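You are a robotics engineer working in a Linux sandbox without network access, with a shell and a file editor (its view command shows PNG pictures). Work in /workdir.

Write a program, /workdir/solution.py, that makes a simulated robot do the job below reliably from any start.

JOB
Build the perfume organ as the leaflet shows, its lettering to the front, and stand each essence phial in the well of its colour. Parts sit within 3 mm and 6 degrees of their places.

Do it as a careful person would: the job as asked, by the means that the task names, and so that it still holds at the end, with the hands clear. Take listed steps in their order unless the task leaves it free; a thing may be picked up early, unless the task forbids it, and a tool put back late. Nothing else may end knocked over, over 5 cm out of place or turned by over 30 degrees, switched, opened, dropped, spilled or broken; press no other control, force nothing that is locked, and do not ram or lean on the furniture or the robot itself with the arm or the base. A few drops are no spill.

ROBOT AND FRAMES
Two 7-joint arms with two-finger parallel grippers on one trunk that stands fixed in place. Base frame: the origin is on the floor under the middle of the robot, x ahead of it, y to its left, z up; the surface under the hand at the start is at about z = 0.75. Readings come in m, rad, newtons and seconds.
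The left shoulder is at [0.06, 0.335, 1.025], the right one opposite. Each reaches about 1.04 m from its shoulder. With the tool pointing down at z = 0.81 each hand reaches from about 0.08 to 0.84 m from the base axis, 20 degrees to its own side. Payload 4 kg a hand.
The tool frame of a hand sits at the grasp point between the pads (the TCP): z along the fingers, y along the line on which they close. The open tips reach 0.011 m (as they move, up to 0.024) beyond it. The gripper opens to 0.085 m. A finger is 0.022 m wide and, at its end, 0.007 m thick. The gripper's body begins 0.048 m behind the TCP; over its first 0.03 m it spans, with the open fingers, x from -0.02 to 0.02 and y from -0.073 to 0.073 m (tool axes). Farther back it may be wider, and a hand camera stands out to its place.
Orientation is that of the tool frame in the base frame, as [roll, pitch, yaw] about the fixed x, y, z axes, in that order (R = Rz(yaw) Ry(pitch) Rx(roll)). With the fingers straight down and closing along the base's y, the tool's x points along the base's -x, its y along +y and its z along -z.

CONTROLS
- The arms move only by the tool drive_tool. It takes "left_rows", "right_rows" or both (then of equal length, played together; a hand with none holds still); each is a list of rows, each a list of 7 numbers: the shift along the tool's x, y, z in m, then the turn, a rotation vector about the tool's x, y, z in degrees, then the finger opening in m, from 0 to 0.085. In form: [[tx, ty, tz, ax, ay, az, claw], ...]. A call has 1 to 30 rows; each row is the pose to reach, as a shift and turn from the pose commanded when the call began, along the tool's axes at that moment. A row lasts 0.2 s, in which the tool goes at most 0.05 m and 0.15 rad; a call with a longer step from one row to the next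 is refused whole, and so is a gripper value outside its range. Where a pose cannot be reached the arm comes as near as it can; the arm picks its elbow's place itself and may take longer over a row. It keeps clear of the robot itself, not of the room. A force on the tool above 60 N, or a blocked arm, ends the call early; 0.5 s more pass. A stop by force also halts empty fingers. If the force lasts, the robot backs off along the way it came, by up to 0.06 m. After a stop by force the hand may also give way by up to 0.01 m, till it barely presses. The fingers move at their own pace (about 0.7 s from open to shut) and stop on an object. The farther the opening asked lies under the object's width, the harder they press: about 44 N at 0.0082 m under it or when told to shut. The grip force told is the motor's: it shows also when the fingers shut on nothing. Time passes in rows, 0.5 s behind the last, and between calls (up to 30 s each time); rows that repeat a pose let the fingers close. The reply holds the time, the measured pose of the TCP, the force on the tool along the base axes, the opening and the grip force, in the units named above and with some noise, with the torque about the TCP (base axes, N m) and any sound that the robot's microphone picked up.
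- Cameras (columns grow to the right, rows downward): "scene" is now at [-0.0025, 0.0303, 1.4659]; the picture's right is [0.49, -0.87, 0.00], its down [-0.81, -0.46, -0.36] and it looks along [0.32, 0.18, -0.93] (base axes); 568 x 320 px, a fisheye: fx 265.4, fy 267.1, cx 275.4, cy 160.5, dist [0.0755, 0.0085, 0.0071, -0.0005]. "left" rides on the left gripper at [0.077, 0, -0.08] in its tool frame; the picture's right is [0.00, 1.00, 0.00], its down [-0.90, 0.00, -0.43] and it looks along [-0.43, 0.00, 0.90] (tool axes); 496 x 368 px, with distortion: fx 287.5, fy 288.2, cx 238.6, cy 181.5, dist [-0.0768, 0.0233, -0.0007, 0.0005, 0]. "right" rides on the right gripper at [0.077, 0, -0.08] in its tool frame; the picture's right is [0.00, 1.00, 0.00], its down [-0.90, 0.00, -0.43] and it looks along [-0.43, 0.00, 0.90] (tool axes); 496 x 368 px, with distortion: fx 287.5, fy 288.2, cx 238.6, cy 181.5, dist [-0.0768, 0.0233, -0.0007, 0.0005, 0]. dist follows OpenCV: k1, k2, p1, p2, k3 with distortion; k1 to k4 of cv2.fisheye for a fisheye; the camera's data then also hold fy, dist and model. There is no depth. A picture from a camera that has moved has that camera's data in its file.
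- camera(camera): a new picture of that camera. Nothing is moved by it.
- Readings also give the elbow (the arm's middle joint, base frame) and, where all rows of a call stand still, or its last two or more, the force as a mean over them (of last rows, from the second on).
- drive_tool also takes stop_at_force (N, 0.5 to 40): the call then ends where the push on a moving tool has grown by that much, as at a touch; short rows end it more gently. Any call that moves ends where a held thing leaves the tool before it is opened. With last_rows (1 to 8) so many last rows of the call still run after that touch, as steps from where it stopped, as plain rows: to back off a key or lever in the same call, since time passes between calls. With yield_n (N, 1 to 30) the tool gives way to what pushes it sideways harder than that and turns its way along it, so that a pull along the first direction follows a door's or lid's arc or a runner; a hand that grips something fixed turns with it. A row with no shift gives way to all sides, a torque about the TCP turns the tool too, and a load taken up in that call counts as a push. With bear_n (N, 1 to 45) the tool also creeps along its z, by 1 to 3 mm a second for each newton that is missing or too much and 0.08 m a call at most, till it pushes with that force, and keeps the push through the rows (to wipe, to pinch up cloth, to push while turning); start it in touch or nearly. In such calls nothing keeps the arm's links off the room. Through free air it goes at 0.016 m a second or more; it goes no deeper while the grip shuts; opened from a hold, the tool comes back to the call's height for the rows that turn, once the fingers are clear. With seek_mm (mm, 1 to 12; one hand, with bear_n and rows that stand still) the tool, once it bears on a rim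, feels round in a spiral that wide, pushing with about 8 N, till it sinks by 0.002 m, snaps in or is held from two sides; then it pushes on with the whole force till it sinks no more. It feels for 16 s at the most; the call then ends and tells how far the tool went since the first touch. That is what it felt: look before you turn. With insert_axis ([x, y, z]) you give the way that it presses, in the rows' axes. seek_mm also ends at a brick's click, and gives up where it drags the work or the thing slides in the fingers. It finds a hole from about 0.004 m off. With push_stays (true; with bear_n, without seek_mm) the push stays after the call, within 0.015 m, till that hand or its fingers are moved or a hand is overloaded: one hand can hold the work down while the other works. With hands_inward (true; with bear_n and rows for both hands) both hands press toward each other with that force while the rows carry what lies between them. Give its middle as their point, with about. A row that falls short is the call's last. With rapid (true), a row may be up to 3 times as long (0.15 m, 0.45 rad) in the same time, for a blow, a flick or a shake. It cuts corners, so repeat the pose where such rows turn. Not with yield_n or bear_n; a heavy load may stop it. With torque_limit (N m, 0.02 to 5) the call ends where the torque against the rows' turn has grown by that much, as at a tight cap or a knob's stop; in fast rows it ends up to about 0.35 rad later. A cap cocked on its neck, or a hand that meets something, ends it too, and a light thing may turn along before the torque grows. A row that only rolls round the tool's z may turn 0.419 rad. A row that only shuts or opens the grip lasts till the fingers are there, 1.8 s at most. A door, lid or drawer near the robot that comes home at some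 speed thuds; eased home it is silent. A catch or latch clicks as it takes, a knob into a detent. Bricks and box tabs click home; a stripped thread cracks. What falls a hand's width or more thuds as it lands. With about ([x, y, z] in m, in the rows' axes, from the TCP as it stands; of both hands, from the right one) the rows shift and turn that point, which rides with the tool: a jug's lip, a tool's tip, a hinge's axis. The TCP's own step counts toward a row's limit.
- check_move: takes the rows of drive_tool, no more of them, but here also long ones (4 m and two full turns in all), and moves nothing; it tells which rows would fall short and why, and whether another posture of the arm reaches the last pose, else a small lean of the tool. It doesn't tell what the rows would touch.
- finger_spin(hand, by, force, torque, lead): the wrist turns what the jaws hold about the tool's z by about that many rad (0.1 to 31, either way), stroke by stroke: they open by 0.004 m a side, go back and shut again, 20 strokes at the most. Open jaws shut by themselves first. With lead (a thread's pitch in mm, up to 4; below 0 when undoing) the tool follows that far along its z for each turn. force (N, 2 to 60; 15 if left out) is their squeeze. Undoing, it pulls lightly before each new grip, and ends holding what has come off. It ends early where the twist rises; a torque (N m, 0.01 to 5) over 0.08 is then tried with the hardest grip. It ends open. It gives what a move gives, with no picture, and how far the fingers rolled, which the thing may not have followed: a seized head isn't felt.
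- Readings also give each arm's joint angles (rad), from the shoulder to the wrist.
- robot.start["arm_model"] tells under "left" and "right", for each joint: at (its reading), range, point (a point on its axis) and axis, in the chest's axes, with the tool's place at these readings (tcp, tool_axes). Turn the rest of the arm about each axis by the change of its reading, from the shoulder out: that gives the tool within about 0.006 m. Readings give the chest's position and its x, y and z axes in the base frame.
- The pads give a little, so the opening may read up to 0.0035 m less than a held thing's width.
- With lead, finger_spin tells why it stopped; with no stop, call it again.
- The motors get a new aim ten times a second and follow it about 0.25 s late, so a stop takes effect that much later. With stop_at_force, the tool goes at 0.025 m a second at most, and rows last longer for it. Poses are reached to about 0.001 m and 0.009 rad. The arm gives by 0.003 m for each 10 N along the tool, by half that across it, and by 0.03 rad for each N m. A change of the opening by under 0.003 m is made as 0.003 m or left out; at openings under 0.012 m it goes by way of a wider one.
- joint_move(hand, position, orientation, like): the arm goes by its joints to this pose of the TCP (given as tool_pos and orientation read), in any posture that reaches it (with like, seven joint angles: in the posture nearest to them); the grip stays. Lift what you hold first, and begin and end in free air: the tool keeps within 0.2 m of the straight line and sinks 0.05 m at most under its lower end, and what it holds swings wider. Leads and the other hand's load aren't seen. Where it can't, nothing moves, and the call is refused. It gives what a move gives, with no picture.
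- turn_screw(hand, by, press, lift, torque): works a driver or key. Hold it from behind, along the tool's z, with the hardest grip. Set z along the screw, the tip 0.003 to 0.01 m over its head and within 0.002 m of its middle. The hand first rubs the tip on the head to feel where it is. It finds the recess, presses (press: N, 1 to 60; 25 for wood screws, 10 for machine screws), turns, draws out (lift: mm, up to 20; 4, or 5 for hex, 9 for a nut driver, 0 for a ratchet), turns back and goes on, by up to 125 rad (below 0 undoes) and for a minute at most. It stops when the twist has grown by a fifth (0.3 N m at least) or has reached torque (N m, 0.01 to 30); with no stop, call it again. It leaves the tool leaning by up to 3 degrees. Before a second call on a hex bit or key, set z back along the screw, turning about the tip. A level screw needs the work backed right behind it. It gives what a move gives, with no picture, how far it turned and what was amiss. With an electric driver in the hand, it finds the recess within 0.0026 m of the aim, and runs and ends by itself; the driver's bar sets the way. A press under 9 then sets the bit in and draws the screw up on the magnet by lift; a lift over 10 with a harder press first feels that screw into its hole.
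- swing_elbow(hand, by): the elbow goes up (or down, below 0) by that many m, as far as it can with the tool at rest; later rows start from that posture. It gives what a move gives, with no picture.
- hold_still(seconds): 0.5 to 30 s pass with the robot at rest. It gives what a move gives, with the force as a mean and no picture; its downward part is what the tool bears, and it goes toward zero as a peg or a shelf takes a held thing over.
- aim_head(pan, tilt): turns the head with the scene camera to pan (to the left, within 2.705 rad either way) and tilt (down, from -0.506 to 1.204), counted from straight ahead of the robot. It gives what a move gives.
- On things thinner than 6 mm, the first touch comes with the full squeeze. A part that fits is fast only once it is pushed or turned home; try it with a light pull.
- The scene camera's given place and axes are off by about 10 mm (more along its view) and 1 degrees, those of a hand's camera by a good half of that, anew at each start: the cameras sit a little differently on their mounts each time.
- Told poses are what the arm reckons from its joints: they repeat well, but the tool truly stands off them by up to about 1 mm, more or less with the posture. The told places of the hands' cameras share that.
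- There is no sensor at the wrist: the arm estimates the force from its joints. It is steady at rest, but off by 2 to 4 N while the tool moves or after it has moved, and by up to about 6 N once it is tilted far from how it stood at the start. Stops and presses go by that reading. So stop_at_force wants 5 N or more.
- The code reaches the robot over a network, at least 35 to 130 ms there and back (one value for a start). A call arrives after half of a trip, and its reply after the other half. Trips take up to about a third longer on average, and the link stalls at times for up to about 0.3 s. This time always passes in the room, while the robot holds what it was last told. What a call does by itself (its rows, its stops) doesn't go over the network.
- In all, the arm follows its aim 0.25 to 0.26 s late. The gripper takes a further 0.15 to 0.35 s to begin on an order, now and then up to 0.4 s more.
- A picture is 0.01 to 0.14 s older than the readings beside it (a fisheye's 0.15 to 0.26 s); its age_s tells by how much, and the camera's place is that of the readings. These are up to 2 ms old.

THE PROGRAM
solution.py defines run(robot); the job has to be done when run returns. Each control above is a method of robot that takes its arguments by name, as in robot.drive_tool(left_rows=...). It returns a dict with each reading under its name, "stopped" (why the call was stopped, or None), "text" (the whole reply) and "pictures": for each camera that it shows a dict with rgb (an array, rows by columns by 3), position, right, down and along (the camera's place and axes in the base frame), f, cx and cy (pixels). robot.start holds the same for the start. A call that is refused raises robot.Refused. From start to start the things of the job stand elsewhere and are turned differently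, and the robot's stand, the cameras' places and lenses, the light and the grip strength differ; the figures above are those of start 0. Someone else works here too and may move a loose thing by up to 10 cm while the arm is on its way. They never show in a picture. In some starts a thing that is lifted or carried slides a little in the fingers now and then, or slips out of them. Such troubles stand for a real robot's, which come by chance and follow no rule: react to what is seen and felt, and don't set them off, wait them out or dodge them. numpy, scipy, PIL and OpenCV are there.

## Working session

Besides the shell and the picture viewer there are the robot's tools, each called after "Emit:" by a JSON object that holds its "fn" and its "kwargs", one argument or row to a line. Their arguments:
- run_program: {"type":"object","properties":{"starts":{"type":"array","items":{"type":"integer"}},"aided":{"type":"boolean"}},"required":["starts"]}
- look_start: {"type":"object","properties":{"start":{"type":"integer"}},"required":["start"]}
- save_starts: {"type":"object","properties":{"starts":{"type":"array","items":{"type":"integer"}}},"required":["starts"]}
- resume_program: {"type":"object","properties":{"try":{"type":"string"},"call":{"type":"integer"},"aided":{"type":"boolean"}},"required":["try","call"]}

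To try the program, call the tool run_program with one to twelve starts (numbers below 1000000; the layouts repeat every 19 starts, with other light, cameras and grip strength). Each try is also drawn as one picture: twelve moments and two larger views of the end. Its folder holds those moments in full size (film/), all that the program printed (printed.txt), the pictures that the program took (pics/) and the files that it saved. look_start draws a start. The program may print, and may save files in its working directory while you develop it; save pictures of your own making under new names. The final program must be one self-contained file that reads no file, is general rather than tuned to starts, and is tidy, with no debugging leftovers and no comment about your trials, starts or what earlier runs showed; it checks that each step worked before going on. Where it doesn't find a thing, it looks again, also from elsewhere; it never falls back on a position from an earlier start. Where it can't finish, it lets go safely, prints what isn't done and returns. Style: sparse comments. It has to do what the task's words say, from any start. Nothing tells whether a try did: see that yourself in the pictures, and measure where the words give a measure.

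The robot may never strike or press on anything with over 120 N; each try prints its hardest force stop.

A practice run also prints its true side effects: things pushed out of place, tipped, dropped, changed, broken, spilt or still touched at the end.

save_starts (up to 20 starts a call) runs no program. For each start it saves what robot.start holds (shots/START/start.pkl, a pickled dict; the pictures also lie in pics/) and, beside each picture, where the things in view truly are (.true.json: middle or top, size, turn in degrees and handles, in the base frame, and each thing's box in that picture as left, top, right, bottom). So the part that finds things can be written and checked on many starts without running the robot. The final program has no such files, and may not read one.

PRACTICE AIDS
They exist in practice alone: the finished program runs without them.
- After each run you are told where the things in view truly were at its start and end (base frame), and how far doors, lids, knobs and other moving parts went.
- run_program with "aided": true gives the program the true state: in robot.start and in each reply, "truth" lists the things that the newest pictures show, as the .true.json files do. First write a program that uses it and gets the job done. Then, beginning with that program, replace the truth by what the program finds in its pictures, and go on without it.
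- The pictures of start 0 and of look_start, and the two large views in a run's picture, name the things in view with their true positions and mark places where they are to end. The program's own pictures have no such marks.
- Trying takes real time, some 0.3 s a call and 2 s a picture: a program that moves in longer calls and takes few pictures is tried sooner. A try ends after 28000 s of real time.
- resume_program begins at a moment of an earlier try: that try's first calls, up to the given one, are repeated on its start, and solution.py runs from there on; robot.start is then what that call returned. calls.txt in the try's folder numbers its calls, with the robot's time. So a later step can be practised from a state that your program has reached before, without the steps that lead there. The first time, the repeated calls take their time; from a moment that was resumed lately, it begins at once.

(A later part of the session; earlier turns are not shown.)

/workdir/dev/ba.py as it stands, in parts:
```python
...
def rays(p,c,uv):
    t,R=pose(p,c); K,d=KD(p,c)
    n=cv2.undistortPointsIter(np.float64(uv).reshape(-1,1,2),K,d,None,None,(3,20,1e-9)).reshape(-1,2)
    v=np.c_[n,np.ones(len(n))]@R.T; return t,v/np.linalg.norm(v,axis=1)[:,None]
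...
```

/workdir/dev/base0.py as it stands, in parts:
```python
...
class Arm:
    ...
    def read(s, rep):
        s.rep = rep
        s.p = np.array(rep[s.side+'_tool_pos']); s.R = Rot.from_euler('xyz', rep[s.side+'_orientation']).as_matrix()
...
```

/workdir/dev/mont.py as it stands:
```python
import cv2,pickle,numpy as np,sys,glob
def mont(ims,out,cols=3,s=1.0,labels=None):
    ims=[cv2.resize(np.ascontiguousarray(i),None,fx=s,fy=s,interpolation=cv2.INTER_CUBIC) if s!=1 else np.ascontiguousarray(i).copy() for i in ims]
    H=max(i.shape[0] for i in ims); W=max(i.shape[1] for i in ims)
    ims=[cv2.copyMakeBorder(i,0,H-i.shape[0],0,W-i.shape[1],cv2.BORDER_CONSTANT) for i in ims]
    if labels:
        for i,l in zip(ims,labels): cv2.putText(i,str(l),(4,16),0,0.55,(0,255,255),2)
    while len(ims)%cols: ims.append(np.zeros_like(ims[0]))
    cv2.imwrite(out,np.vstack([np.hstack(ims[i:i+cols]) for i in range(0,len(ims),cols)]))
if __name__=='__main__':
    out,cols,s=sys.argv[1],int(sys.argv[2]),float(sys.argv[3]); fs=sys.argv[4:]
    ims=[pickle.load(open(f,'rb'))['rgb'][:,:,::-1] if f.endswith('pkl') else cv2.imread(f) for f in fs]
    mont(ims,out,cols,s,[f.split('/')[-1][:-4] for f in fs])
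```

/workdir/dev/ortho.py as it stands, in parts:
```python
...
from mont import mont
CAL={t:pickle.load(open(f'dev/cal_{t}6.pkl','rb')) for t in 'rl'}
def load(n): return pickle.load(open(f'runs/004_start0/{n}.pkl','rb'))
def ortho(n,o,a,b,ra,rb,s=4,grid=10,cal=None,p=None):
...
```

```bash
cd /workdir; cat $(ls -d runs/*|tail -1)/printed.txt | cut -c1-900
```

```text
big      t=2.9 cmd [420.  20. 900.] err [ 0.  -0.4  0.8] rot [1.6 2.  1.6] F [1.1, 0.7, -0.7] 0.03 None
hold     t=3.9 cmd [420.  20. 900.] err [ 0.  -0.4  0.7] rot [1.6 2.  1.6] F [1.1, 0.7, -0.7] 0.03 None
hold     t=5.0 cmd [420.  20. 900.] err [ 0.  -0.4  0.7] rot [1.6 2.  1.6] F [1.1, 0.7, -0.6] 0.03 None
hold     t=6.0 cmd [420.  20. 900.] err [ 0.  -0.4  0.8] rot [1.6 2.  1.6] F [1.1, 0.7, -0.7] 0.03 None
x+       t=7.5 cmd [420.3  20.  900. ] err [-0.3 -0.4  0.8] rot [1.6 2.  1.6] F [1.0, 0.7, -0.7] 0.03 None
x+       t=8.2 cmd [420.6  20.  900. ] err [-0.   0.2  0.1] rot [1.6 4.  1.6] F [0.5, 0.4, 0.1] 0.03 None
x+       t=9.0 cmd [420.9  20.  900. ] err [-0.4  0.1  0.4] rot [1.6 2.  1.6] F [0.8, 0.0, -0.3] 0.03 None
x+       t=9.8 cmd [421.2  20.  900. ] err [-0.7  0.1  0.4] rot [1.6 2.  1.6] F [0.7, -0.1, -0.4] 0.03 None
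x+       t=10.5 cmd [421.5  20.  900. ] err [-0.1  0.6  0.1] rot [1.6 2.  1.6] F [0.0, 0.3, 2.0] 0.03 None
x+       t=11.2 cmd [421.8  20.  900. ] err [-0.4  0.6  0.2] rot [1.6 2.  1.6] F [0.1, 0.3, 1.9] 0.03 None
x+       t=12.0 cmd [422.1  20.  900. ] err [-0.  -0.5  0.3] rot [1.6 2.  1.6] F [0.6, 0.5, 1.1] 0.03 None
x+       t=12.7 cmd [422.4  20.  900. ] err [-0.3 -0.4  0.3] rot [1.6 2.  1.6] F [0.6, 0.5, 1.1] 0.03 None
x-       t=13.5 cmd [422.1  20.  900. ] err [-0.  -0.4  0.3] rot [1.6 2.  1.6] F [0.6, 0.5, 1.2] 0.03 None
x-       t=14.2 cmd [421.8  20.  900. ] err [ 0.3 -0.4  0.3] rot [1.6 2.  1.6] F [0.5, 0.5, 1.2] 0.03 None
x-       t=14.9 cmd [421.5  20.  900. ] err [-0.1  0.6  0.4] rot [1.6 2.  1.6] F [-0.1, 0.5, -0.6] 0.03 None
x-       t=15.7 cmd [421.2  20.  900. ] err [0.2 0.5 0.2] rot [1.6 2.  1.6] F [-0.1, 0.5, -0.6] 0.03 None
x-       t=16.4 cmd [420.9  20.  900. ] err [-0.   0.1  0.3] rot [1.6 2.  1.6] F [0.2, 0.9, -0.8] 0.03 None
y+       t=17.2 cmd [420.9  20.5 900. ] err [-0.  -0.3  0. ] rot [1.6 2.  1.6] F [0.2, 1.0, -0.8] 0.03 None
y+       t=17.9 cmd [420.9  21.  900. ] err [-0.4  0.2  0. ] rot [1.6 2.  1.6] F [-0.6, 1.2, 0.2] 0.03 None
y+       t=18.7 cmd [420.9  21.5 900. ] err [ 0.5  0.1 -0.2] rot [1.6 2.  1.6] F [1.3, 0.2, 1.4] 0.03 None
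y+       t=19.4 cmd [420.9  22.  900. ] err [-0.3  0.6 -0.1] rot [1.6 2.  1.6] F [1.2, -0.3, 0.4] 0.03 None
y+       t=20.2 cmd [420.9  22.5 900. ] err [-0.3  0.1 -0.2] rot [1.6 2.  1.6] F [1.4, -0.4, 0.4] 0.03 None
y+       t=20.9 cmd [420.9  23.  900. ] err [-0.2 -0.4 -0.2] rot [1.6 2.  1.6] F [1.4, -0.5, 0.4] 0.03 None
z-       t=22.1 cmd [420.9  23.  896. ] err [-0.5 -0.2 -0.1] rot [-0.6  2.   1.6] F [-0.4, 1.1, 1.8] 0.03 None
z-       t=23.2 cmd [420.9  23.  892. ] err [-0.2  0.2  0.3] rot [1.6 2.  1.6] F [-0.6, 1.0, 0.2] 0.03 None
z-       t=24.4 cmd [420.9  23.  888. ] err [-0.   0.6  0.4] rot [1.6 2.  1.6] F [1.3, 0.4, 0.5] 0.03 None
z-       t=25.5 cmd [420.9  23.  884. ] err [0.2 0.3 0.1] rot [-0.6  2.   1.6] F [0.8, 0.5, 0.0] 0.03 None
z-       t=26.6 cmd [420.9  23.  880. ] err [ 0.1 -0.   0.2] rot [-0.6  2.   1.6] F [0.4, 1.3, 0.1] 0.03 None
z--      t=27.4 cmd [420.9  23.  850. ] err [-0.5  0.5  0. ] rot [-0.6  2.   1.6] F [1.5, 0.0, 2.1] 0.03 None
z++      t=28.7 cmd [420.9  23.  880. ] err [-0.3 -0.   0. ] rot [1.6 2.  1.6] F [0.7, 0.6, -0.1] 0.03 None
z--      t=30.5 cmd [420.9  23.  850. ] err [-0.5  0.5 -0.2] rot [-0.6  4.   1.6] F [-0.7, 1.8, 0.9] 0.03 None
hold     t=33.0 cmd [420.9  23.  850. ] err [-0.3  0.4  0.2] rot [1.6 2.  1.6] F [-0.7, 1.8, 0.9] 0.03 None
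big      t=37.4 cmd [450. 120. 900.] err [ 0.3 -0.5  0. ] rot [ 2.3 -1.9 -1.9] F [-1.2, -1.2, -0.6] 0.03 None
hold     t=38.4 cmd [450. 120. 900.] err [-0.1 -0.3  0.1] rot [ 2.1 -3.4  2.7] F [-1.4, -0.6, -0.4] 0.03 None
hold     t=39.5 cmd [450. 120. 900.] err [-0.1 -0.3  0. ] rot [ 2.1 -3.4  2.7] F [-1.4, -0.7, -0.4] 0.03 None
hold     t=40.5 cmd [450. 120. 900.] err [-0.1 -0.3  0.1] rot [ 2.1 -3.4  2.7] F [-1.4, -0.6, -0.4] 0.03 None
x+       t=41.2 cmd [450.3 120.  900. ] err [-0.4 -0.3  0.1] rot [ 2.1 -3.4  2.7] F [-1.3, -0.7, -0.5] 0.03 None
x+       t=42.0 cmd [450.6 120.  900. ] err [ 0.2  0.2 -0.1] rot [ 2.1 -3.4  2.7] F [-0.5, -1.2, -1.0] 0.03 None
x+       t=42.7 cmd [450.9 120.  900. ] err [-0.1  0.1 -0.1] rot [ 1.4 -4.   2.3] F [-0.4, -1.1, -0.9] 0.03 None
x+       t=43.5 cmd [451.2 120.  900. ] err [-0.4  0.2  0. ] rot [ 1.4 -4.   2.3] F [-0.4, -1.1, -0.9] 0.03 None
x+       t=44.2 cmd [451.5 120.  900. ] err [-0.7  0.1  0. ] rot [ 1.4 -4.   2.3] F [-0.4, -1.1, -0.9] 0.03 None
x+       t=45.0 cmd [451.8 120.  900. ] err [-0.2  0.6 -0.1] rot [ 2.1 -3.4  2.7] F [-1.8, 0.7, -1.7] 0.03 None
x+       t=45.7 cmd [452.1 120.  900. ] err [-0.2 -0.4 -0.1] rot [ 2.1 -3.4  2.7] F [-2.4, -0.4, -1.2] 0.03 None
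x+       t=46.4 cmd [452.4 120.  900. ] err [-0.5 -0.3  0.1] rot [ 2.1 -3.4  2.7] F [-2.4, -0.4, -1.2] 0.03 None
x-       t=47.2 cmd [452.1 120.  900. ] err [-0.2 -0.3  0. ] rot [ 2.1 -3.4  2.7] F [-2.4, -0.4, -1.2] 0.03 None
x-       t=47.9 cmd [451.8 120.  900. ] err [ 0.1 -0.3  0. ] rot [ 2.1 -3.4  2.7] F [-2.4, -0.4, -1.2] 0.03 None
x-       t=48.7 cmd [451.5 120.  900. ] err [-0.   0.5  0.1] rot [ 2.  -4.7  3.3] F [-2.3, -0.1, -0.3] 0.03 None
x-       t=49.4 cmd [451.2 120.  900. ] err [ 0.3  0.4 -0.1] rot [ 2.1 -3.4  3.7] F [-2.4, -0.1, -0.3] 0.03 None
x-       t=50.3 cmd [450.9 120.  900. ] err [-0.3  0.   0. ] rot [ 1.4 -4.   3.3] F [-1.1, 0.2, -0.9] 0.03 None
y+       t=51.0 cmd [450.9 120.5 900. ] err [-0.2 -0.5  0. ] rot [ 1.4 -4.   3.3] F [-1.2, 0.2, -0.9] 0.03 None
y+       t=51.8 cmd [450.9 121.  900. ] err [-0.   0.4 -0.1] rot [ 2.1 -3.4  3.7] F [-1.7, -0.3, -2.2] 0.03 None
y+       t=52.5 cmd [450.9 121.5 900. ] err [-0.  -0.1 -0.1] rot [ 2.1 -3.4  3.7] F [-1.8, -0.3, -2.2] 0.03 None
y+       t=53.2 cmd [450.9 122.  900. ] err [-0.1  0.2  0.1] rot [ 2.  -4.7  3.3] F [-0.2, -0.1, -1.5] 0.03 None
y+       t=54.0 cmd [450.9 122.5 900. ] err [-0.2 -0.4 -0.1] rot [ 1.4 -4.   2.3] F [-0.2, -0.1, -1.5] 0.03 None
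y+       t=54.7 cmd [450.9 123.  900. ] err [-0.   0.7  0. ] rot [ 2.1 -3.4  2.7] F [-1.3, -0.7, 0.3] 0.03 None
z-       t=55.9 cmd [450.9 123.  896. ] err [-0.   0.3  0.1] rot [ 1.4 -4.   2.3] F [-0.4, 0.0, -0.5] 0.03 None
z-       t=57.0 cmd [450.9 123.  892. ] err [-0.  -0.1  0.4] rot [ 1.4 -4.   2.3] F [-0.1, 1.8, 1.4] 0.03 None
z-       t=58.1 cmd [450.9 123.  888. ] err [-0.2  0.  -0.2] rot [ 1.4 -4.   2.3] F [0.3, 0.3, -1.3] 0.03 None
z-       t=59.3 cmd [450.9 123.  884. ] err [-0.2 -0.2 -0.1] rot [ 1.4 -4.   2.3] F [1.4, 0.1, 0.5] 0.03 None
z-       t=60.4 cmd [450.9 123.  880. ] err [ 0.1  0.1 -0.5] rot [ 1.4 -4.   2.3] F [-0.3, 0.2, 1.6] 0.03 None
z--      t=61.2 cmd [450.9 123.  850. ] err [-0.5  0.3  0.1] rot [ 2.1 -3.4  2.7] F [-1.7, -2.0, -1.5] 0.03 None
z++      t=62.5 cmd [450.9 123.  880. ] err [-0.3  0.3  0.2] rot [ 0.8 -1.8  1.7] F [-0.9, 2.3, 0.7] 0.03 None
z--      t=64.3 cmd [450.9 123.  850. ] err [ 0.1  0.4 -0.2] rot [ 0.8 -1.8  1.7] F [-0.7, -0.8, 2.0] 0.03 None
hold     t=66.8 cmd [450.9 123.  850. ] err [ 0.1  0.1 -0.4] rot [ 0.8 -1.8  1.7] F [-1.0, -0.8, 2.3] 0.03 None
{'stopped': None, 'text': 'right hand would fall short: row 2 (row 2: the arm would meet the other arm; short by 0.51 m and 0.0 rad; no clear posture reaches the last pose from here)', 'right hand would fall short': 'row 2 (row 2: the arm would meet the other arm; short by 0.51 m and 0.0 rad; no clear posture reaches the last pose from here)', 'pictures': {}}
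{'stopped': None, 'text': 'right hand would fall short: row 3 (row 3: joint 7 at its end (1 is at the shoulder); short by 0.002 m and 1.379 rad; another posture of the arm reaches the last pose)', 'right hand would fall short': 'row 3 (row 3: joint 7 at its end (1 is at the shoulder); short by 0.002 m and 1.379 rad; another posture of the arm reaches the last pose)', 'pictures': {}}
{'stopped': None, 'text': 'every row is in reach', 'every row is in reach': '', 'pictures': {}}
```

```bash
cd /workdir; python3 - <<'E'
import sys; sys.path.insert(0,'dev')
from mont import *
ims=[];lab=[]
for i in range(19):
    for c in ('right','left'):
        ims.append(cv2.imread(f'shots/{i}/pics/000_{c}.png')[:270]); lab.append(f'{i}{c[0]}')
mont(ims[:36],'v/a.png',6,0.62,lab)
E
```

```text
(no output)
```

View /workdir/v/a.png

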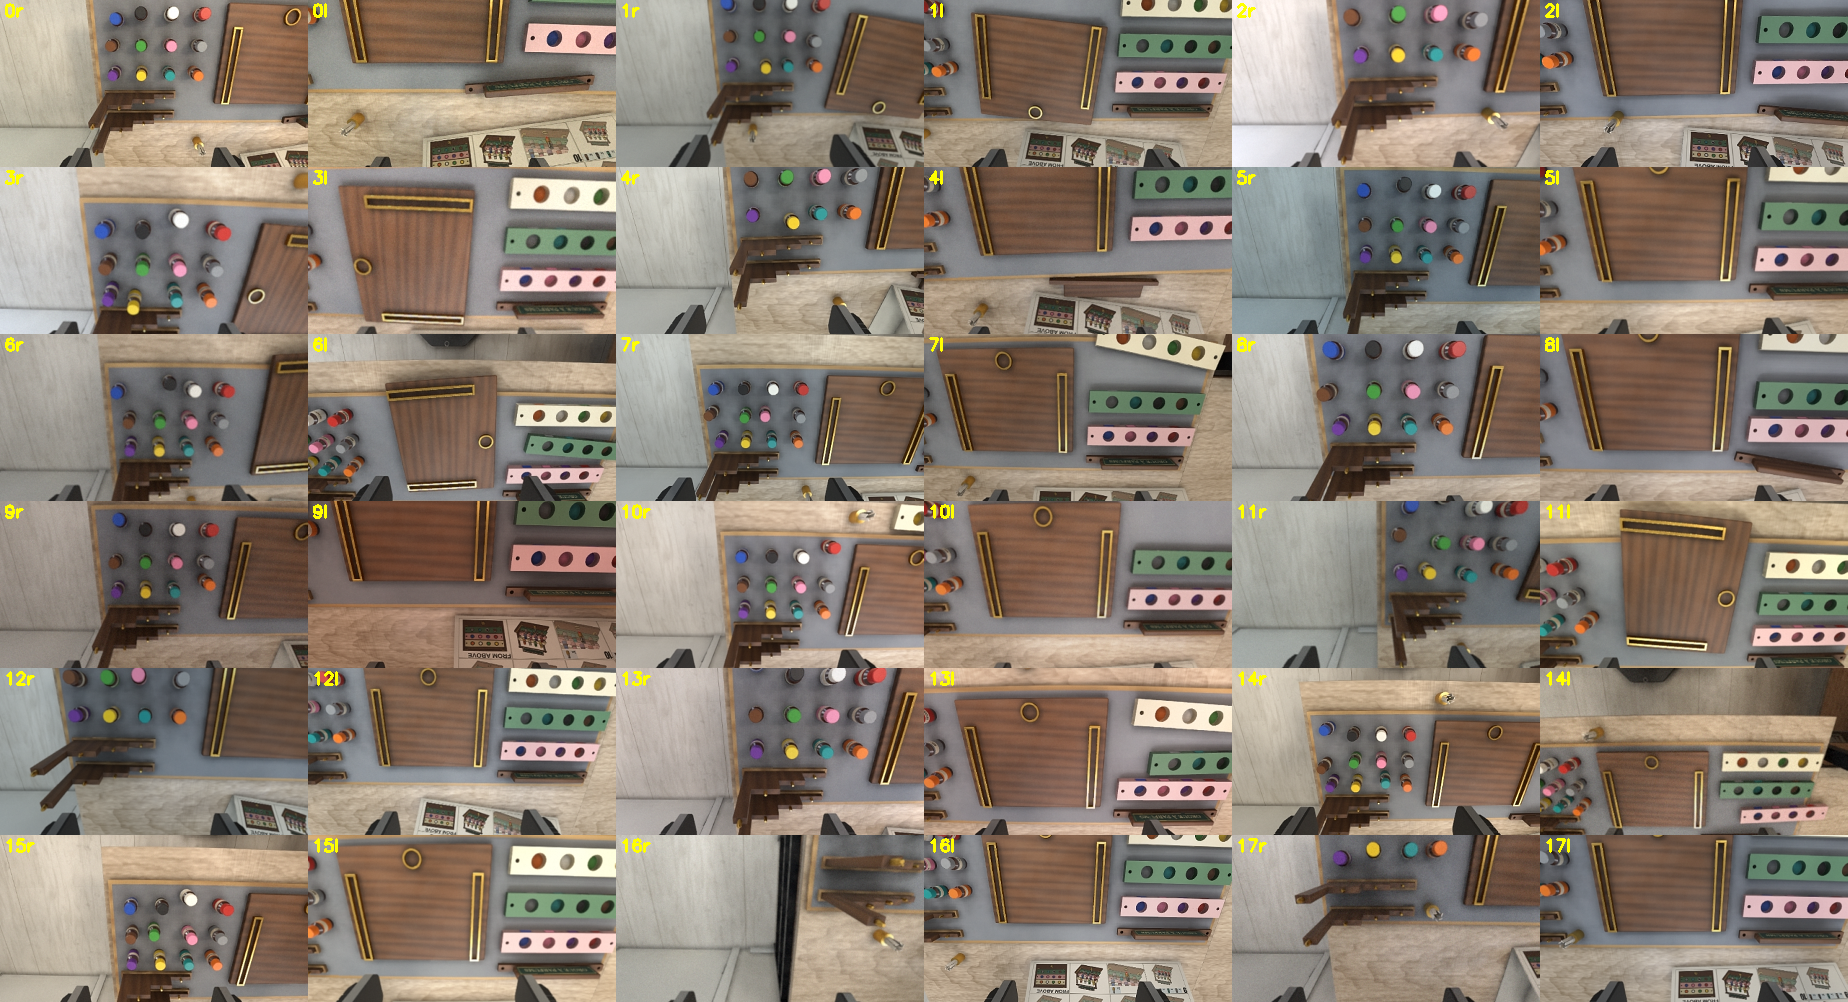

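```bash
cd /workdir; python3 - <<'E'
import sys; sys.path.insert(0,'dev')
from ortho import *
CAL['h']=CAL['r']
a=ortho('h0',[0.40,0.12,1.0],[-1,0,0],[0,0,1],(-80,120),(-30,200),2.2,20)
b=ortho('h1',[0.40,0.12,1.0],[-1,0,0],[0,0,1],(-100,100),(-30,200),2.2,20)
c=ortho('h2',[0.40,0.12,1.0],[-1,0,0],[0,0,1],(-100,100),(-30,200),2.2,20)
d=ortho('h3',[0.40,0.12,1.0],[-1,0,0],[0,0,1],(-100,100),(-30,200),2.2,20)
e=ortho('r20',[0.419,-0.095,0.759],[0.6,-0.8,0],[0,0,1],(-35,35),(-15,70),6,5)
# triangulate a few hand-picked things
f=ortho('l13',[0.528,0.25,0.759],[-0.12,-0.99,0],[0,0,1],(-130,130),(-10,70),3.4,10)
mont([a,b,c,d],'v/a.png',4)
mont([e,f],'v/b.png',2)
E
```

```text
(no output)
```

View /workdir/v/a.png

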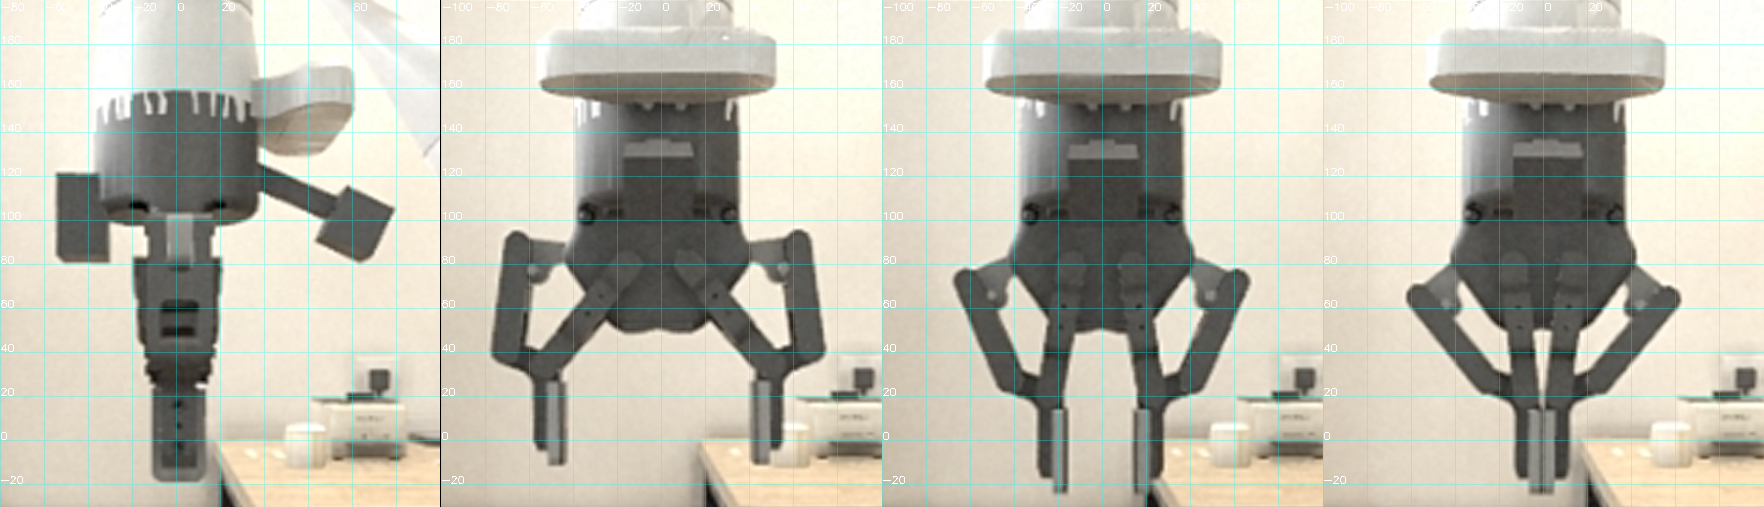

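```bash
cd /workdir; python3 - <<'E'
import sys; sys.path.insert(0,'dev')
from ortho import *
def tri(obs):
    A=np.zeros((3,3));b=np.zeros(3)
    for n,uv in obs:
        t,v=rays(load(n),CAL[n[0]],[uv]); M=np.eye(3)-np.outer(v[0],v[0]); A+=M; b+=M@t
    return np.linalg.solve(A,b)
def blob(n,uv):
    g=cv2.GaussianBlur(load(n)['rgb'].astype(np.float32).sum(2),(0,0),1); x,y=int(uv[0]),int(uv[1]); w=g[y-7:y+8,x-7:x+8]
    m=np.clip((np.median(w)+w.min())/2-w,0,None)>0; yy,xx=np.nonzero(m); return n,(x-7+xx.mean(),y-7+yy.mean())
f=lambda x,y,c,r:((x-446*c)/.9,(y-331*r)/.9)
h1=tri([blob('l12',f(138,1165,0,3)),blob('l13',f(578,1186,1,3)),blob('l11',f(1494,789,3,2))])
h2=tri([blob('l12',f(391,1143,0,3)),blob('l13',f(861,1174,1,3)),blob('l09',f(704,714,1,2))])
print(h1,h2,np.linalg.norm(h1-h2))
c=(h1+h2)/2; a=(h1-h2)/np.linalg.norm(h1-h2); n=np.cross([0,0,1],a); print(c,a,n)
o=np.r_[c[:2],0.759]
A=ortho('l13',o-n*0.005,a,[0,0,1],(-130,130),(-8,60),3.5,10)
B=ortho('l09',c,a,n,(-130,130),(-25,25),3.5,10)
C=ortho('l09',o+[0,0,0.046],a,n,(-130,130),(-25,25),3.5,10)
e=ortho('r22',[0.419,-0.2115,0.759],[0,-1,0],[0,0,1],(-25,25),(-15,75),7,5)
p=tri([('r20',(218,287)),('r19',(208,233))]); print(p)
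g=ortho('r20',np.r_[p[:2],0.75],[0,-1,0],[0,0,1],(-25,25),(-15,85),7,5)
L=np.vstack([A,B,C]); mont([L,np.hstack([cv2.copyMakeBorder(e,70,0,0,0,0),g])],'v/b.png',2)
E
```

```text
[0.54785154 0.1797375  0.76503849] [0.52638032 0.40300425 0.76825033] 0.2243197958635068
[0.53711593 0.29137088 0.76664441] [ 0.09571699 -0.99530561 -0.01431814] [ 0.99530561  0.09571699 -0.        ]
[ 0.56452448 -0.05339648  0.80445082]
```

View /workdir/v/b.png

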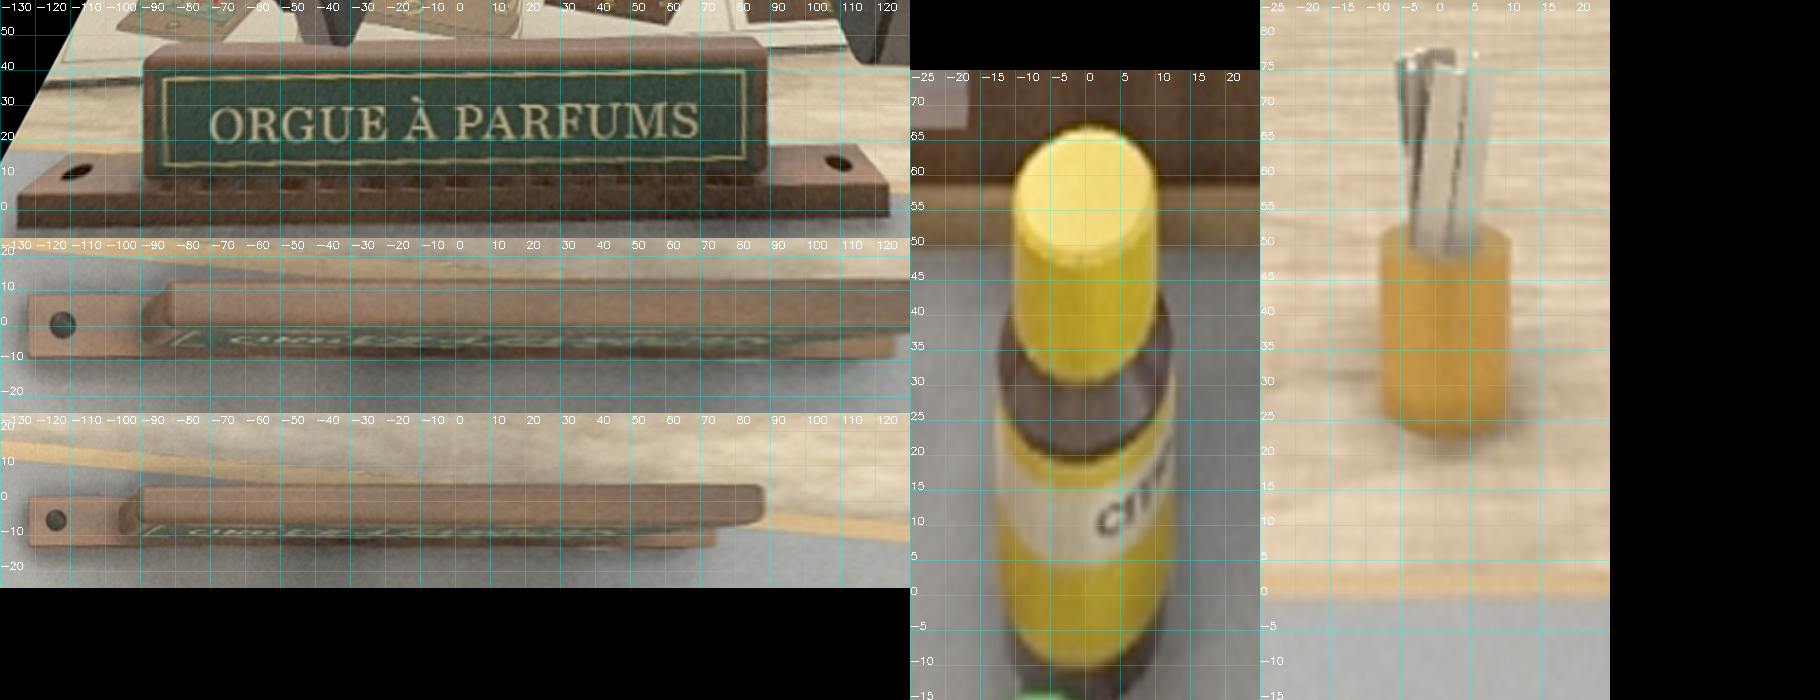

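```bash
cd /workdir; mkdir -p src; cat > src/a_geom.py <<'E'
"""Builds the perfume organ of the leaflet and stands each phial in the well of its colour."""
import itertools

import cv2
import numpy as np
from scipy.optimize import linear_sum_assignment
from scipy.spatial.transform import Rotation

MM = 0.001
X, Y, Z = np.eye(3)


# ---------------------------------------------------------------- poses

def pose(p=(0, 0, 0), R=np.eye(3)):
    T = np.eye(4)
    T[:3, :3], T[:3, 3] = R, p
    return T


def turn(axis, degrees):
    return Rotation.from_rotvec(np.multiply(axis, np.radians(degrees))).as_matrix()


def rotvec(R):
    return Rotation.from_matrix(R[:3, :3]).as_rotvec()


def inverse(T):
    return pose(-T[:3, :3].T @ T[:3, 3], T[:3, :3].T)


def apply(T, points):
    return np.asarray(points) @ T[:3, :3].T + T[:3, 3]


def shifted(T, by):
    return pose(T[:3, 3] + by, T[:3, :3])


def nudged(T, delta):
    """T after a small shift and turn along its own axes."""
    return T @ pose(delta[:3], Rotation.from_rotvec(delta[3:]).as_matrix())


def offset(A, B):
    """The nudge that takes pose A to pose B."""
    D = inverse(A) @ B
    return np.r_[D[:3, 3], rotvec(D)]


def yaw_of(T):
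    return np.degrees(np.arctan2(T[1, 0], T[0, 0]))


def lean_of(T):
    return np.degrees(np.arccos(np.clip(T[2, 2], -1, 1)))


def level(T):
    return pose(T[:3, 3], turn(Z, yaw_of(T)))


def wrap(degrees):
    return (degrees + 180) % 360 - 180


def unit(v):
    return v / np.maximum(np.linalg.norm(v, axis=-1, keepdims=True), 1e-12)


def norm(v):
    return np.linalg.norm(v, axis=-1)

E
cat > src/b_shapes.py <<'E'

# ---------------------------------------------------------------- the kit's parts (given in mm)

class Shape:
    """Solids (for occlusion and clearance), sharp edges and round walls (for fitting)."""

    def __init__(self):
        self.solids = []
        self.edges = np.zeros((0, 9))
        self.drums = []
        self.paint = []
        self.groups = []

    def box(self, x0, x1, y0, y1, z0, z1):
        self.solids.append((np.array([x0, y0, z0]) * MM, np.array([x1, y1, z1]) * MM, False))

    def drum(self, r, z0, z1):
        self.solids.append((np.array([-r, -r, z0]) * MM, np.array([r, r, z1]) * MM, True))
        self.drums.append((r * MM, z0 * MM, z1 * MM))

    def add_edge(self, points, tangents, brighter):
        rows = np.hstack(np.broadcast_arrays(points * MM, unit(tangents), np.asarray(brighter, float)))
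        self.edges = np.vstack([self.edges, rows])
        self.groups.append(len(rows))

    def line(self, a, b, brighter=(0, 0, 0), step=4):
        a, b = np.array(a, float), np.array(b, float)
        length = norm(b - a)
        along = np.linspace(2, length - 2, max(4, int(length / step)))
        self.add_edge(a + np.outer(along / length, b - a), b - a, brighter)

    def outline(self, x0, x1, y0, y1, z, inside=0, step=4):
        """A level rectangle; inside is 1 where it is brighter than its surroundings, -1 where darker."""
        self.line((x0, y0, z), (x1, y0, z), inside * Y, step)
        self.line((x0, y1, z), (x1, y1, z), -inside * Y, step)
        self.line((x0, y0, z), (x0, y1, z), inside * X, step)
        self.line((x1, y0, z), (x1, y1, z), -inside * X, step)

    def circle(self, x, y, z, r, inside=0, count=32):
        out = ring(1, count)
        self.add_edge([x, y, z] + r * out, np.cross(Z, out), -inside * out)

    def contour(self, eye):
        """Edge samples, with the outlines of the round walls as seen from eye."""
        rows = [self.edges]
        for r, z0, z1 in self.drums:
            if norm(eye[:2]) > 1.3 * r:
                spread = np.arccos(r / norm(eye[:2]))
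                for a in np.arctan2(eye[1], eye[0]) + np.array([-spread, spread]):
                    rows.append([[r * np.cos(a), r * np.sin(a), z, 0, 0, 1, 0, 0, 0]
                                 for z in np.linspace(z0 + 1.5 * MM, z1 - 1.5 * MM, 8)])
        return np.vstack(rows)


def ring(r, count, z=0.0):
    a = np.arange(count) * 2 * np.pi / count
    return np.c_[r * np.cos(a), r * np.sin(a), np.full(count, z)]


SPAN = 112                      # half the distance between the cheeks
BOARD, CHANNEL_TOP, CHANNEL_Y, RING_Y, RING_TOP = 14, 23, 21, -86, 20
STEPS = [(-81, -34, 20), (-34, 13, 52), (13, 60, 84), (60, 81, 160)]     # front, back, height
PIN = 12
WELLS, WELL_FLOOR, TIER_TOP = (-75, -25, 25, 75), 5, 17
CREST_BAR, CREST_TOP = 9, 46
PHIAL_TOP, POT_TOP, STRIPS_TOP = 58, 30, 65


def base_shape():
    s = Shape()
    s.box(-135, 135, -110, 110, 0, BOARD)
    for x in (-SPAN, SPAN):
        for side in (-1, 1):
            s.box(x + side * 7.6 - 2, x + side * 7.6 + 2, CHANNEL_Y - 85.6, CHANNEL_Y + 85.6, BOARD, CHANNEL_TOP)
        s.outline(x - 9.6, x + 9.6, CHANNEL_Y - 85.6, CHANNEL_Y + 85.6, CHANNEL_TOP, 1, 6)
        s.outline(x - 5.6, x + 5.6, CHANNEL_Y - 81.6, CHANNEL_Y + 81.6, CHANNEL_TOP, -1, 6)
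    s.circle(0, RING_Y, RING_TOP, 16, 1)
    s.circle(0, RING_Y, RING_TOP, 12.6, -1)
    s.outline(-135, 135, -110, 110, BOARD, 0, 12)
    return s


def cheek_shape():
    s = Shape()
    below = 9
    for front, back, top in STEPS:
        s.box(-5, 5, front, back, 0, top)
        for x in (-5, 5):
            s.line((x, front, top), (x, back, top), step=3)
            s.line((x, front, below), (x, front, top))
        s.line((-5, front, top), (5, front, top))
        s.line((-5, front, below), (5, front, below))
        below = top
    s.line((-5, 81, below), (5, 81, below))
    for x in (-5, 5):
        s.line((x, 81, 9), (x, 81, below), step=8)
    return s


def tier_shape():
    s = Shape()
    s.box(-122, 122, -22, 22, 0, TIER_TOP)
    s.outline(-122, 122, -22, 22, TIER_TOP, 0, 6)
    for x in WELLS:
        s.circle(x, 0, TIER_TOP, 13.1)
    for x in (-SPAN, SPAN):
        s.circle(x, 0, TIER_TOP, 3.5, -1, 12)
    return s


def crest_shape():
    s = Shape()
    s.box(-122, 122, -9, 9, 0, CREST_BAR)
    s.box(-88, 88, -5, 5, CREST_BAR, CREST_TOP)
    s.outline(-122, 122, -9, 9, CREST_BAR)
    s.outline(-88, 88, -5, 5, CREST_TOP)
    for x in (-SPAN, SPAN):
        s.circle(x, 0, CREST_BAR, 3.5, -1, 16)
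    return s


def phial_shape():
    s = Shape()
    s.drum(12.5, 0, 34)
    s.drum(10, 42, PHIAL_TOP)
    s.circle(0, 0, PHIAL_TOP - 0.5, 9.7, 0, 40)
    s.circle(0, 0, 42, 10, 0, 24)
    return s


def pot_shape():
    s = Shape()
    s.drum(12, 0, POT_TOP)
    s.box(-6, 6, -6, 6, POT_TOP, STRIPS_TOP)
    s.circle(0, 0, POT_TOP, 12, 0, 32)
    s.circle(0, 0, 0, 12, 0, 32)
    return s


def tip_reach(width):
    """How far the finger tips stand beyond the TCP at this opening."""
    return 0.024 - 0.057 + np.sqrt(0.057 ** 2 - (width / 2 - 0.0055) ** 2)


def hand_shape(width):
    s = Shape()
    a, tip = width / 2 / MM, tip_reach(width) / MM
    knuckle = 64 + 0.26 * a
    for side in (-1, 1):
        for x, y0, y1, z0, z1 in [(11, a, a + 7, tip - 8, tip), (11, a, a + 13, tip - 40, tip - 7),
                                  (15, a, a + 34, tip - 55, tip - 40),
                                  (19, 0.5 * a, (a + 40 + knuckle) / 2, tip - 70, tip - 55),
                                  (19, 0.3 * a, knuckle, -96, tip - 70)]:
            s.box(-x, x, *sorted((side * y0, side * y1)), z0, z1)
    s.box(-20, 20, -42, 42, -100, -48)
    s.box(-40, 40, -40, 40, -260, -98)
    s.box(-56, -30, -18, 18, -122, -80)
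    s.box(38, 100, -18, 18, -125, -78)
    s.box(38, 82, -48, 48, -168, -135)
    return s


class Thing:
    def __init__(self, name, kind, shape, T=None):
        self.name, self.kind, self.shape, self.T = name, kind, shape, T

E
cat > src/c_vision.py <<'E'

# ---------------------------------------------------------------- pictures and model fitting

def camera_pose(picture):
    u, _, vt = np.linalg.svd(np.column_stack([picture['right'], picture['down'], picture['along']]))
    return pose(picture['position'], u @ vt)


class Eye:
    """What is known about one hand camera: its true mount and its colour gains."""

    def __init__(self):
        self.fix = np.eye(4)
        self.gain = np.ones(3)


class View:
    def __init__(self, picture, eye, tool, width):
        self.eye, self.tool = eye, tool
        self.told = camera_pose(picture)
        self.rgb = cv2.GaussianBlur(picture['rgb'].astype(np.float32), (0, 0), 0.6)
        self.focal = np.array([picture['f'], picture['fy']])
        self.centre = np.array([picture['cx'], picture['cy']])
        self.dist = picture['dist']
        self.hand = Thing('hand', 'hand', hand_shape(width), tool)

    @property
    def T(self):
        return self.told @ self.eye.fix

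    def project(self, points):
        q = apply(inverse(self.T), points)
        depth = np.maximum(q[..., 2], 1e-6)
        x, y = np.clip(q[..., 0] / depth, -2, 2), np.clip(q[..., 1] / depth, -2, 2)
        k1, k2, p1, p2, k3 = self.dist
        r = x * x + y * y
        k = 1 + r * (k1 + r * (k2 + r * k3))
        bent = np.stack([x * k + 2 * p1 * x * y + p2 * (r + 2 * x * x),
                         y * k + p1 * (r + 2 * y * y) + 2 * p2 * x * y], -1)
        return bent * self.focal + self.centre

    def inside(self, uv, margin=3):
        height, width = self.rgb.shape[:2]
        return ((uv >= margin) & (uv <= [width - 1 - margin, height - 1 - margin])).all(-1)

    def sample(self, uv, image=None):
        uv = np.float32(uv)
        grid = uv.reshape(len(uv), -1, 2)
        out = cv2.remap(self.rgb if image is None else image, grid, None, cv2.INTER_LINEAR,
                        borderMode=cv2.BORDER_REPLICATE)
        return out.reshape(*uv.shape[:-1], -1)

    def sees(self, points, others=(), own=None):
        ok = self.inside(self.project(points))
        eye = self.T[:3, 3]
        for thing in [self.hand, *others]:
            if thing is not own and thing.T is not None:
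                ok &= ~hidden(thing, points, eye, 1.5 * MM)
        if own is not None:
            ok &= ~hidden(own, points, eye, -0.3 * MM)
        return ok


def hidden(thing, points, eye, grow):
    """Which lines of sight from the points to the eye pass through the thing."""
    back = inverse(thing.T)
    start = apply(back, points)
    way = apply(back, eye) - start
    way[abs(way) < 1e-9] = 1e-9
    hit = np.zeros(len(start), bool)
    for lo, hi, is_round in thing.shape.solids:
        a, b = (lo - grow - start) / way, (hi + grow - start) / way
        enter = np.maximum(np.minimum(a, b).max(1), 0)
        leave = np.minimum(np.maximum(a, b).min(1), 0.85)
        through = enter < leave
        if is_round:
            t = np.clip(-(start * way)[:, :2].sum(1) / (way ** 2)[:, :2].sum(1), enter, leave)
            through &= norm((start + t[:, None] * way)[:, :2]) < hi[0] + grow
        hit |= through
    return hit


class Matches:
    """The picture's edge nearest to each visible edge sample of a thing, within reach pixels."""

    def __init__(self, view, thing, others, reach):
        self.view = view
        rows = thing.shape.contour(apply(inverse(thing.T), view.T[:3, 3]))
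        world = apply(thing.T, rows[:, :3])
        R = thing.T[:3, :3]
        uv = view.project(world)
        tangent = view.project(world + MM * rows[:, 3:6] @ R.T) - uv
        keep = view.sees(world, others, thing) & (norm(tangent) > 0.25 * view.focal[0] * MM / norm(world - view.T[:3, 3]))
        rows, world, uv, tangent = rows[keep], world[keep], uv[keep], unit(tangent[keep])
        self.index = np.flatnonzero(keep)
        self.points, self.normal = rows[:, :3], tangent[:, ::-1] * [1, -1]
        self.found, self.weight = uv, np.zeros(len(uv))
        if not len(uv):
            return
        steps = np.arange(-reach - 1, reach + 1.01, 0.5)
        across = uv[:, None] + steps[:, None] * self.normal[:, None]
        profile = sum(view.sample(across + k * tangent[:, None]) for k in (-1, 0, 1)) / 3
        slope = profile[:, 2:] - profile[:, :-2]
        strength = norm(slope) / np.sqrt(profile[:, 1:-1].mean(2) / 120 + 0.15)
        sign = np.sign(((view.project(world + MM * rows[:, 6:] @ R.T) - uv) * self.normal).sum(1))
        sign[norm(rows[:, 6:]) == 0] = 0
        left, mid, right = strength[:, :-2], strength[:, 1:-1], strength[:, 2:]
        peak = (mid >= left) & (mid > right) & (sign[:, None] * slope[:, 1:-1, 1] >= 0)
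        best = np.argmax(peak * np.sqrt(mid) * np.exp(-0.5 * (steps[2:-2] / reach) ** 2), 1)
        at = np.arange(len(uv)), best
        shift = 0.25 * (right[at] - left[at]) / np.maximum(2 * mid[at] - left[at] - right[at], 1e-6)
        self.found = uv + (steps[2:-2][best] + shift * peak[at])[:, None] * self.normal
        self.weight = peak[at] * np.clip((mid[at] - 3) / 9, 0, 1)

    def linearise(self, T):
        """Pixel errors at pose T, the samples' places, and how the errors grow as those move."""
        world = apply(T, self.points)
        uv = self.view.project(world)
        slope = np.stack([((self.view.project(world + 1e-5 * e) - uv) * self.normal).sum(1) for e in (X, Y, Z)], 1)
        return ((uv - self.found) * self.normal).sum(1), world, slope / 1e-5


def jacobian(T, world, slope):
    local = slope @ T[:3, :3]
    return np.hstack([local, np.cross(apply(inverse(T), world), local)])


def fit(thing, views, others, spread, reaches=(5, 3, 2, 2)):
    """Moves thing.T onto its edges; spread says how freely along and about its own axes.

    Returns the share of its visible edge samples that the pictures confirm, and their number.
    """
    start, stiffness = thing.T, np.diag(1 / np.square(spread))
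    for reach in reaches:
        matches = [Matches(view, thing, others, reach) for view in views]
        for scale in (0.5 * reach, 0.3 * reach, 0.2 * reach):
            H, g = stiffness.copy(), stiffness @ offset(start, thing.T)
            for m in matches:
                error, world, slope = m.linearise(thing.T)
                J, w = jacobian(thing.T, world, slope), m.weight / (1 + (error / scale) ** 2)
                H += J.T @ (J * w[:, None])
                g += J.T @ (w * error)
            thing.T = nudged(thing.T, -np.linalg.solve(H, g))
    good = np.concatenate([m.weight * (abs(m.linearise(thing.T)[0]) < 0.9) for m in matches])
    return good.sum() / max(len(good), 1), len(good)

E
cat > dev/meas.py <<'E'
import sys,glob,pickle; sys.path.insert(0,'dev')
exec(''.join(open(f'src/{n}.py').read() for n in ('a_geom','b_shapes','c_vision')))
from mont import mont
EY={}
for t in 'rl':
    c=pickle.load(open(f'dev/cal_{t}6.pkl','rb')); EY[t]=Eye(); EY[t].fix=nudged(np.eye(4),c)
def V(n):
    p=pickle.load(open(f'runs/004_start0/{n}.pkl','rb')); return View(p,EY[n[0]],pose(p['tool_p'],p['tool_R']),0.085)
def draw(view,thing,others=(),s=3,crop=True):
    m=Matches(view,thing,others,2); uv=view.project(apply(thing.T,m.points))
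    im=cv2.resize(np.uint8(view.rgb[:,:,::-1]),None,fx=s,fy=s,interpolation=cv2.INTER_CUBIC)
    e=m.linearise(thing.T)[0] if len(uv) else []
    for a,w,r in zip(uv,m.weight,e): cv2.circle(im,tuple(np.int32((a+.5)*s*16-8)),16,(0,255,0) if w>.5 and abs(r)<.9 else (0,0,255),-1,cv2.LINE_AA,4)
    if crop and len(uv):
        lo=np.maximum((uv.min(0)-15)*s,0).astype(int); hi=((uv.max(0)+15)*s).astype(int); im=im[lo[1]:hi[1],lo[0]:hi[0]]
    return im
def report(thing,names,others=(),spread=[.01]*3+[.05]*3):
    T0=thing.T; G=np.repeat(np.arange(len(thing.shape.groups)),thing.shape.groups); rows={}
    for n in names:
        v=V(n); thing.T=T0; q=fit(thing,[v],others,spread)
        print(n,np.round(q,2),np.round(thing.T[:3,3]*1000,2),np.round(Rotation.from_matrix(thing.T[:3,:3]).as_euler('xyz',True),2))
        m=Matches(v,thing,others,2)
        if not len(m.points): continue
        e,w,sl=m.linearise(thing.T); sl=sl@thing.T[:3,:3]; C=thing.shape.contour(apply(inverse(thing.T),v.T[:3,3]))
        for k,i in enumerate(m.index):
            if m.weight[k]<.5: continue
            t=C[i,3:6]
            if i>=len(G): g=100+(i-len(G))//16; N=unit(C[i,:3]*[1,1,0]); B=Z*0
            elif abs(t[2])>.5: g=G[i]; N=X; B=Y
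            else:
                g=G[i]; N=np.cross(t,Z); B=Z
                if abs(C[:len(G)][G==g][:,3:6].std(0)).max()<1e-6: N=abs(N)
            rows.setdefault(g,[]).append([sl[k]@N*MM,sl[k]@B*MM,-e[k]])
    for g in sorted(rows):
        a=np.array(rows[g]); w=np.ones(len(a))
        for _ in range(6):
            x=np.linalg.solve(a[:,:2].T@(a[:,:2]*w[:,None])+np.eye(2)*.3,a[:,:2].T@(w*a[:,2])); w=1/(1+((a[:,:2]@x-a[:,2])/.4)**2)
        c=thing.shape.edges[G==g][:,:3].mean(0)*1000 if g<100 else 0
        print('  g',g,np.round(c,1),len(a),'dn %.2f dz %.2f'%tuple(x),'res %.2f'%np.median(abs(a[:,:2]@x-a[:,2])))
    thing.T=T0
E
python3 - <<'E'
exec(open('dev/meas.py').read())
b=Thing('base','base',base_shape(),pose([.388,.1012,.759],turn(Z,-90)))
report(b,['r14','r15','r16','r17','r18','r04','r21','l00','l06','l10','l11','l14','l15'],spread=[.01,.01,.0003,.001,.001,.05])
t=Thing('t','tier',tier_shape(),pose([.455,.391,.759],turn(Z,-90)))
report(t,['l00','l01','l02','l03','l05','l06','l07','l08','l09','l10','l12'],spread=[.01,.01,.0003,.001,.001,.05])
E
```

```text
r14 [  0.91 160.  ] [387.63 101.14 758.53] [ 0.000e+00  3.000e-02 -8.986e+01]
r15 [  0.78 313.  ] [387.53 101.11 758.9 ] [-1.000e-02 -2.000e-02 -8.994e+01]
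r16 [  0.85 156.  ] [387.83 101.65 759.02] [ -0.     0.   -90.08]
r17 [  0.84 152.  ] [388.06 101.58 758.66] [-1.00e-02  2.00e-02 -8.99e+01]
r18 [  0.92 340.  ] [387.44 101.75 758.73] [-0.000e+00  1.000e-02 -8.989e+01]
r04 [  0.88 366.  ] [388.07 101.06 758.97] [-1.000e-02  0.000e+00 -9.002e+01]
r21 [  0.84 184.  ] [386.84 101.33 759.08] [ -0.     0.   -89.89]
l00 [  0.93 154.  ] [387.56 101.57 758.88] [-1.000e-02 -0.000e+00 -9.006e+01]
l06 [  0.92 165.  ] [388.44 101.24 758.86] [ 1.000e-02 -1.000e-02 -8.987e+01]
l10 [  0.86 169.  ] [387.91 101.09 758.84] [ 1.000e-02 -1.000e-02 -9.004e+01]
l11 [  0.85 148.  ] [388.19 100.05 758.84] [ 0.000e+00 -2.000e-02 -8.999e+01]
l14 [  0.81 144.  ] [387.78 100.65 758.47] [-2.000e-02 -4.000e-02 -9.007e+01]
l15 [  0.9 327. ] [387.23 100.59 758.  ] [-1.e-02 -0.e+00 -9.e+01]
  g 0 [-112.   -64.6   23. ] 29 dn 0.41 dz 0.19 res 0.10
  g 1 [-112.   106.6   23. ] 36 dn 0.06 dz -0.19 res 0.14
  g 2 [-121.6   21.    23. ] 249 dn 0.07 dz -0.13 res 0.16
  g 3 [-102.4   21.    23. ] 256 dn -0.06 dz -0.18 res 0.15
  g 4 [-112.   -60.6   23. ] 36 dn 0.55 dz -0.52 res 0.22
  g 5 [-112.   102.6   23. ] 36 dn -0.09 dz -0.44 res 0.21
  g 6 [-117.6   21.    23. ] 244 dn 0.24 dz 0.02 res 0.17
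  g 7 [-106.4   21.    23. ] 249 dn -0.22 dz -0.00 res 0.16
  g 8 [112.  -64.6  23. ] 31 dn 0.12 dz -0.32 res 0.29
  g 9 [112.  106.6  23. ] 23 dn 0.03 dz 0.17 res 0.21
  g 10 [102.4  21.   23. ] 211 dn 0.06 dz -0.26 res 0.11
  g 11 [121.6  21.   23. ] 169 dn -0.07 dz -0.10 res 0.12
  g 12 [112.  -60.6  23. ] 32 dn 0.36 dz -0.31 res 0.50
  g 13 [112.  102.6  23. ] 24 dn 0.25 dz -0.46 res 0.17
  g 14 [106.4  21.   23. ] 204 dn 0.14 dz -0.22 res 0.14
  g 15 [117.6  21.   23. ] 167 dn -0.19 dz -0.11 res 0.17
  g 16 [ -0. -86.  20.] 145 dn -0.40 dz 0.93 res 0.34
  g 17 [ -0. -86.  20.] 143 dn -0.26 dz 1.33 res 0.41
  g 18 [  -0. -110.   14.] 81 dn 0.63 dz -0.61 res 0.31
  g 19 [ -0. 110.  14.] 154 dn -0.25 dz -0.60 res 0.55
  g 20 [-135.   -0.   14.] 145 dn 0.75 dz -0.57 res 0.27
  g 21 [135.  -0.  14.] 95 dn -0.53 dz -0.93 res 0.18
l00 [  0.99 246.  ] [454.63 390.62 758.88] [ -0.    -0.   -89.99]
l01 [  1. 246.] [454.85 390.74 758.65] [  0.   0. -90.]
l02 [  1. 201.] [454.77 390.83 758.48] [  0.    -0.   -90.04]
l03 [  1. 209.] [454.84 390.53 758.43] [-0.000e+00 -1.000e-02 -9.002e+01]
l05 [  0.98 221.  ] [454.68 390.77 758.74] [ 0.000e+00 -2.000e-02 -9.002e+01]
l06 [  1. 246.] [454.94 390.8  758.77] [ -0.    -0.   -90.01]
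l07 [  1. 246.] [454.98 390.69 758.86] [ -0.     0.   -90.02]
l08 [  0.99 222.  ] [454.52 390.79 758.91] [ 0.000e+00  1.000e-02 -9.002e+01]
l09 [  1. 169.] [455.06 390.69 758.74] [ 0.000e+00  1.000e-02 -9.002e+01]
l10 [  1. 246.] [455.15 390.6  758.81] [ 0.000e+00 -1.000e-02 -8.998e+01]
l12 [  1. 150.] [454.78 390.63 758.92] [  0.    -0.   -89.99]
  g 0 [  0. -22.  17.] 389 dn -0.13 dz -0.04 res 0.11
  g 1 [ 0. 22. 17.] 391 dn 0.13 dz 0.01 res 0.11
  g 2 [-122.   -0.   17.] 48 dn 0.13 dz -0.12 res 0.11
  g 3 [122.  -0.  17.] 63 dn -0.08 dz -0.14 res 0.12
  g 4 [-75.  -0.  17.] 285 dn -0.27 dz -0.17 res 0.16
  g 5 [-25.  -0.  17.] 338 dn -0.25 dz -0.09 res 0.13
  g 6 [25. -0. 17.] 352 dn -0.20 dz -0.11 res 0.11
  g 7 [75. -0. 17.] 343 dn -0.26 dz -0.12 res 0.15
  g 8 [-112.    0.   17.] 84 dn -0.36 dz -0.36 res 0.15
  g 9 [112.   0.  17.] 108 dn -0.35 dz -0.28 res 0.15
```

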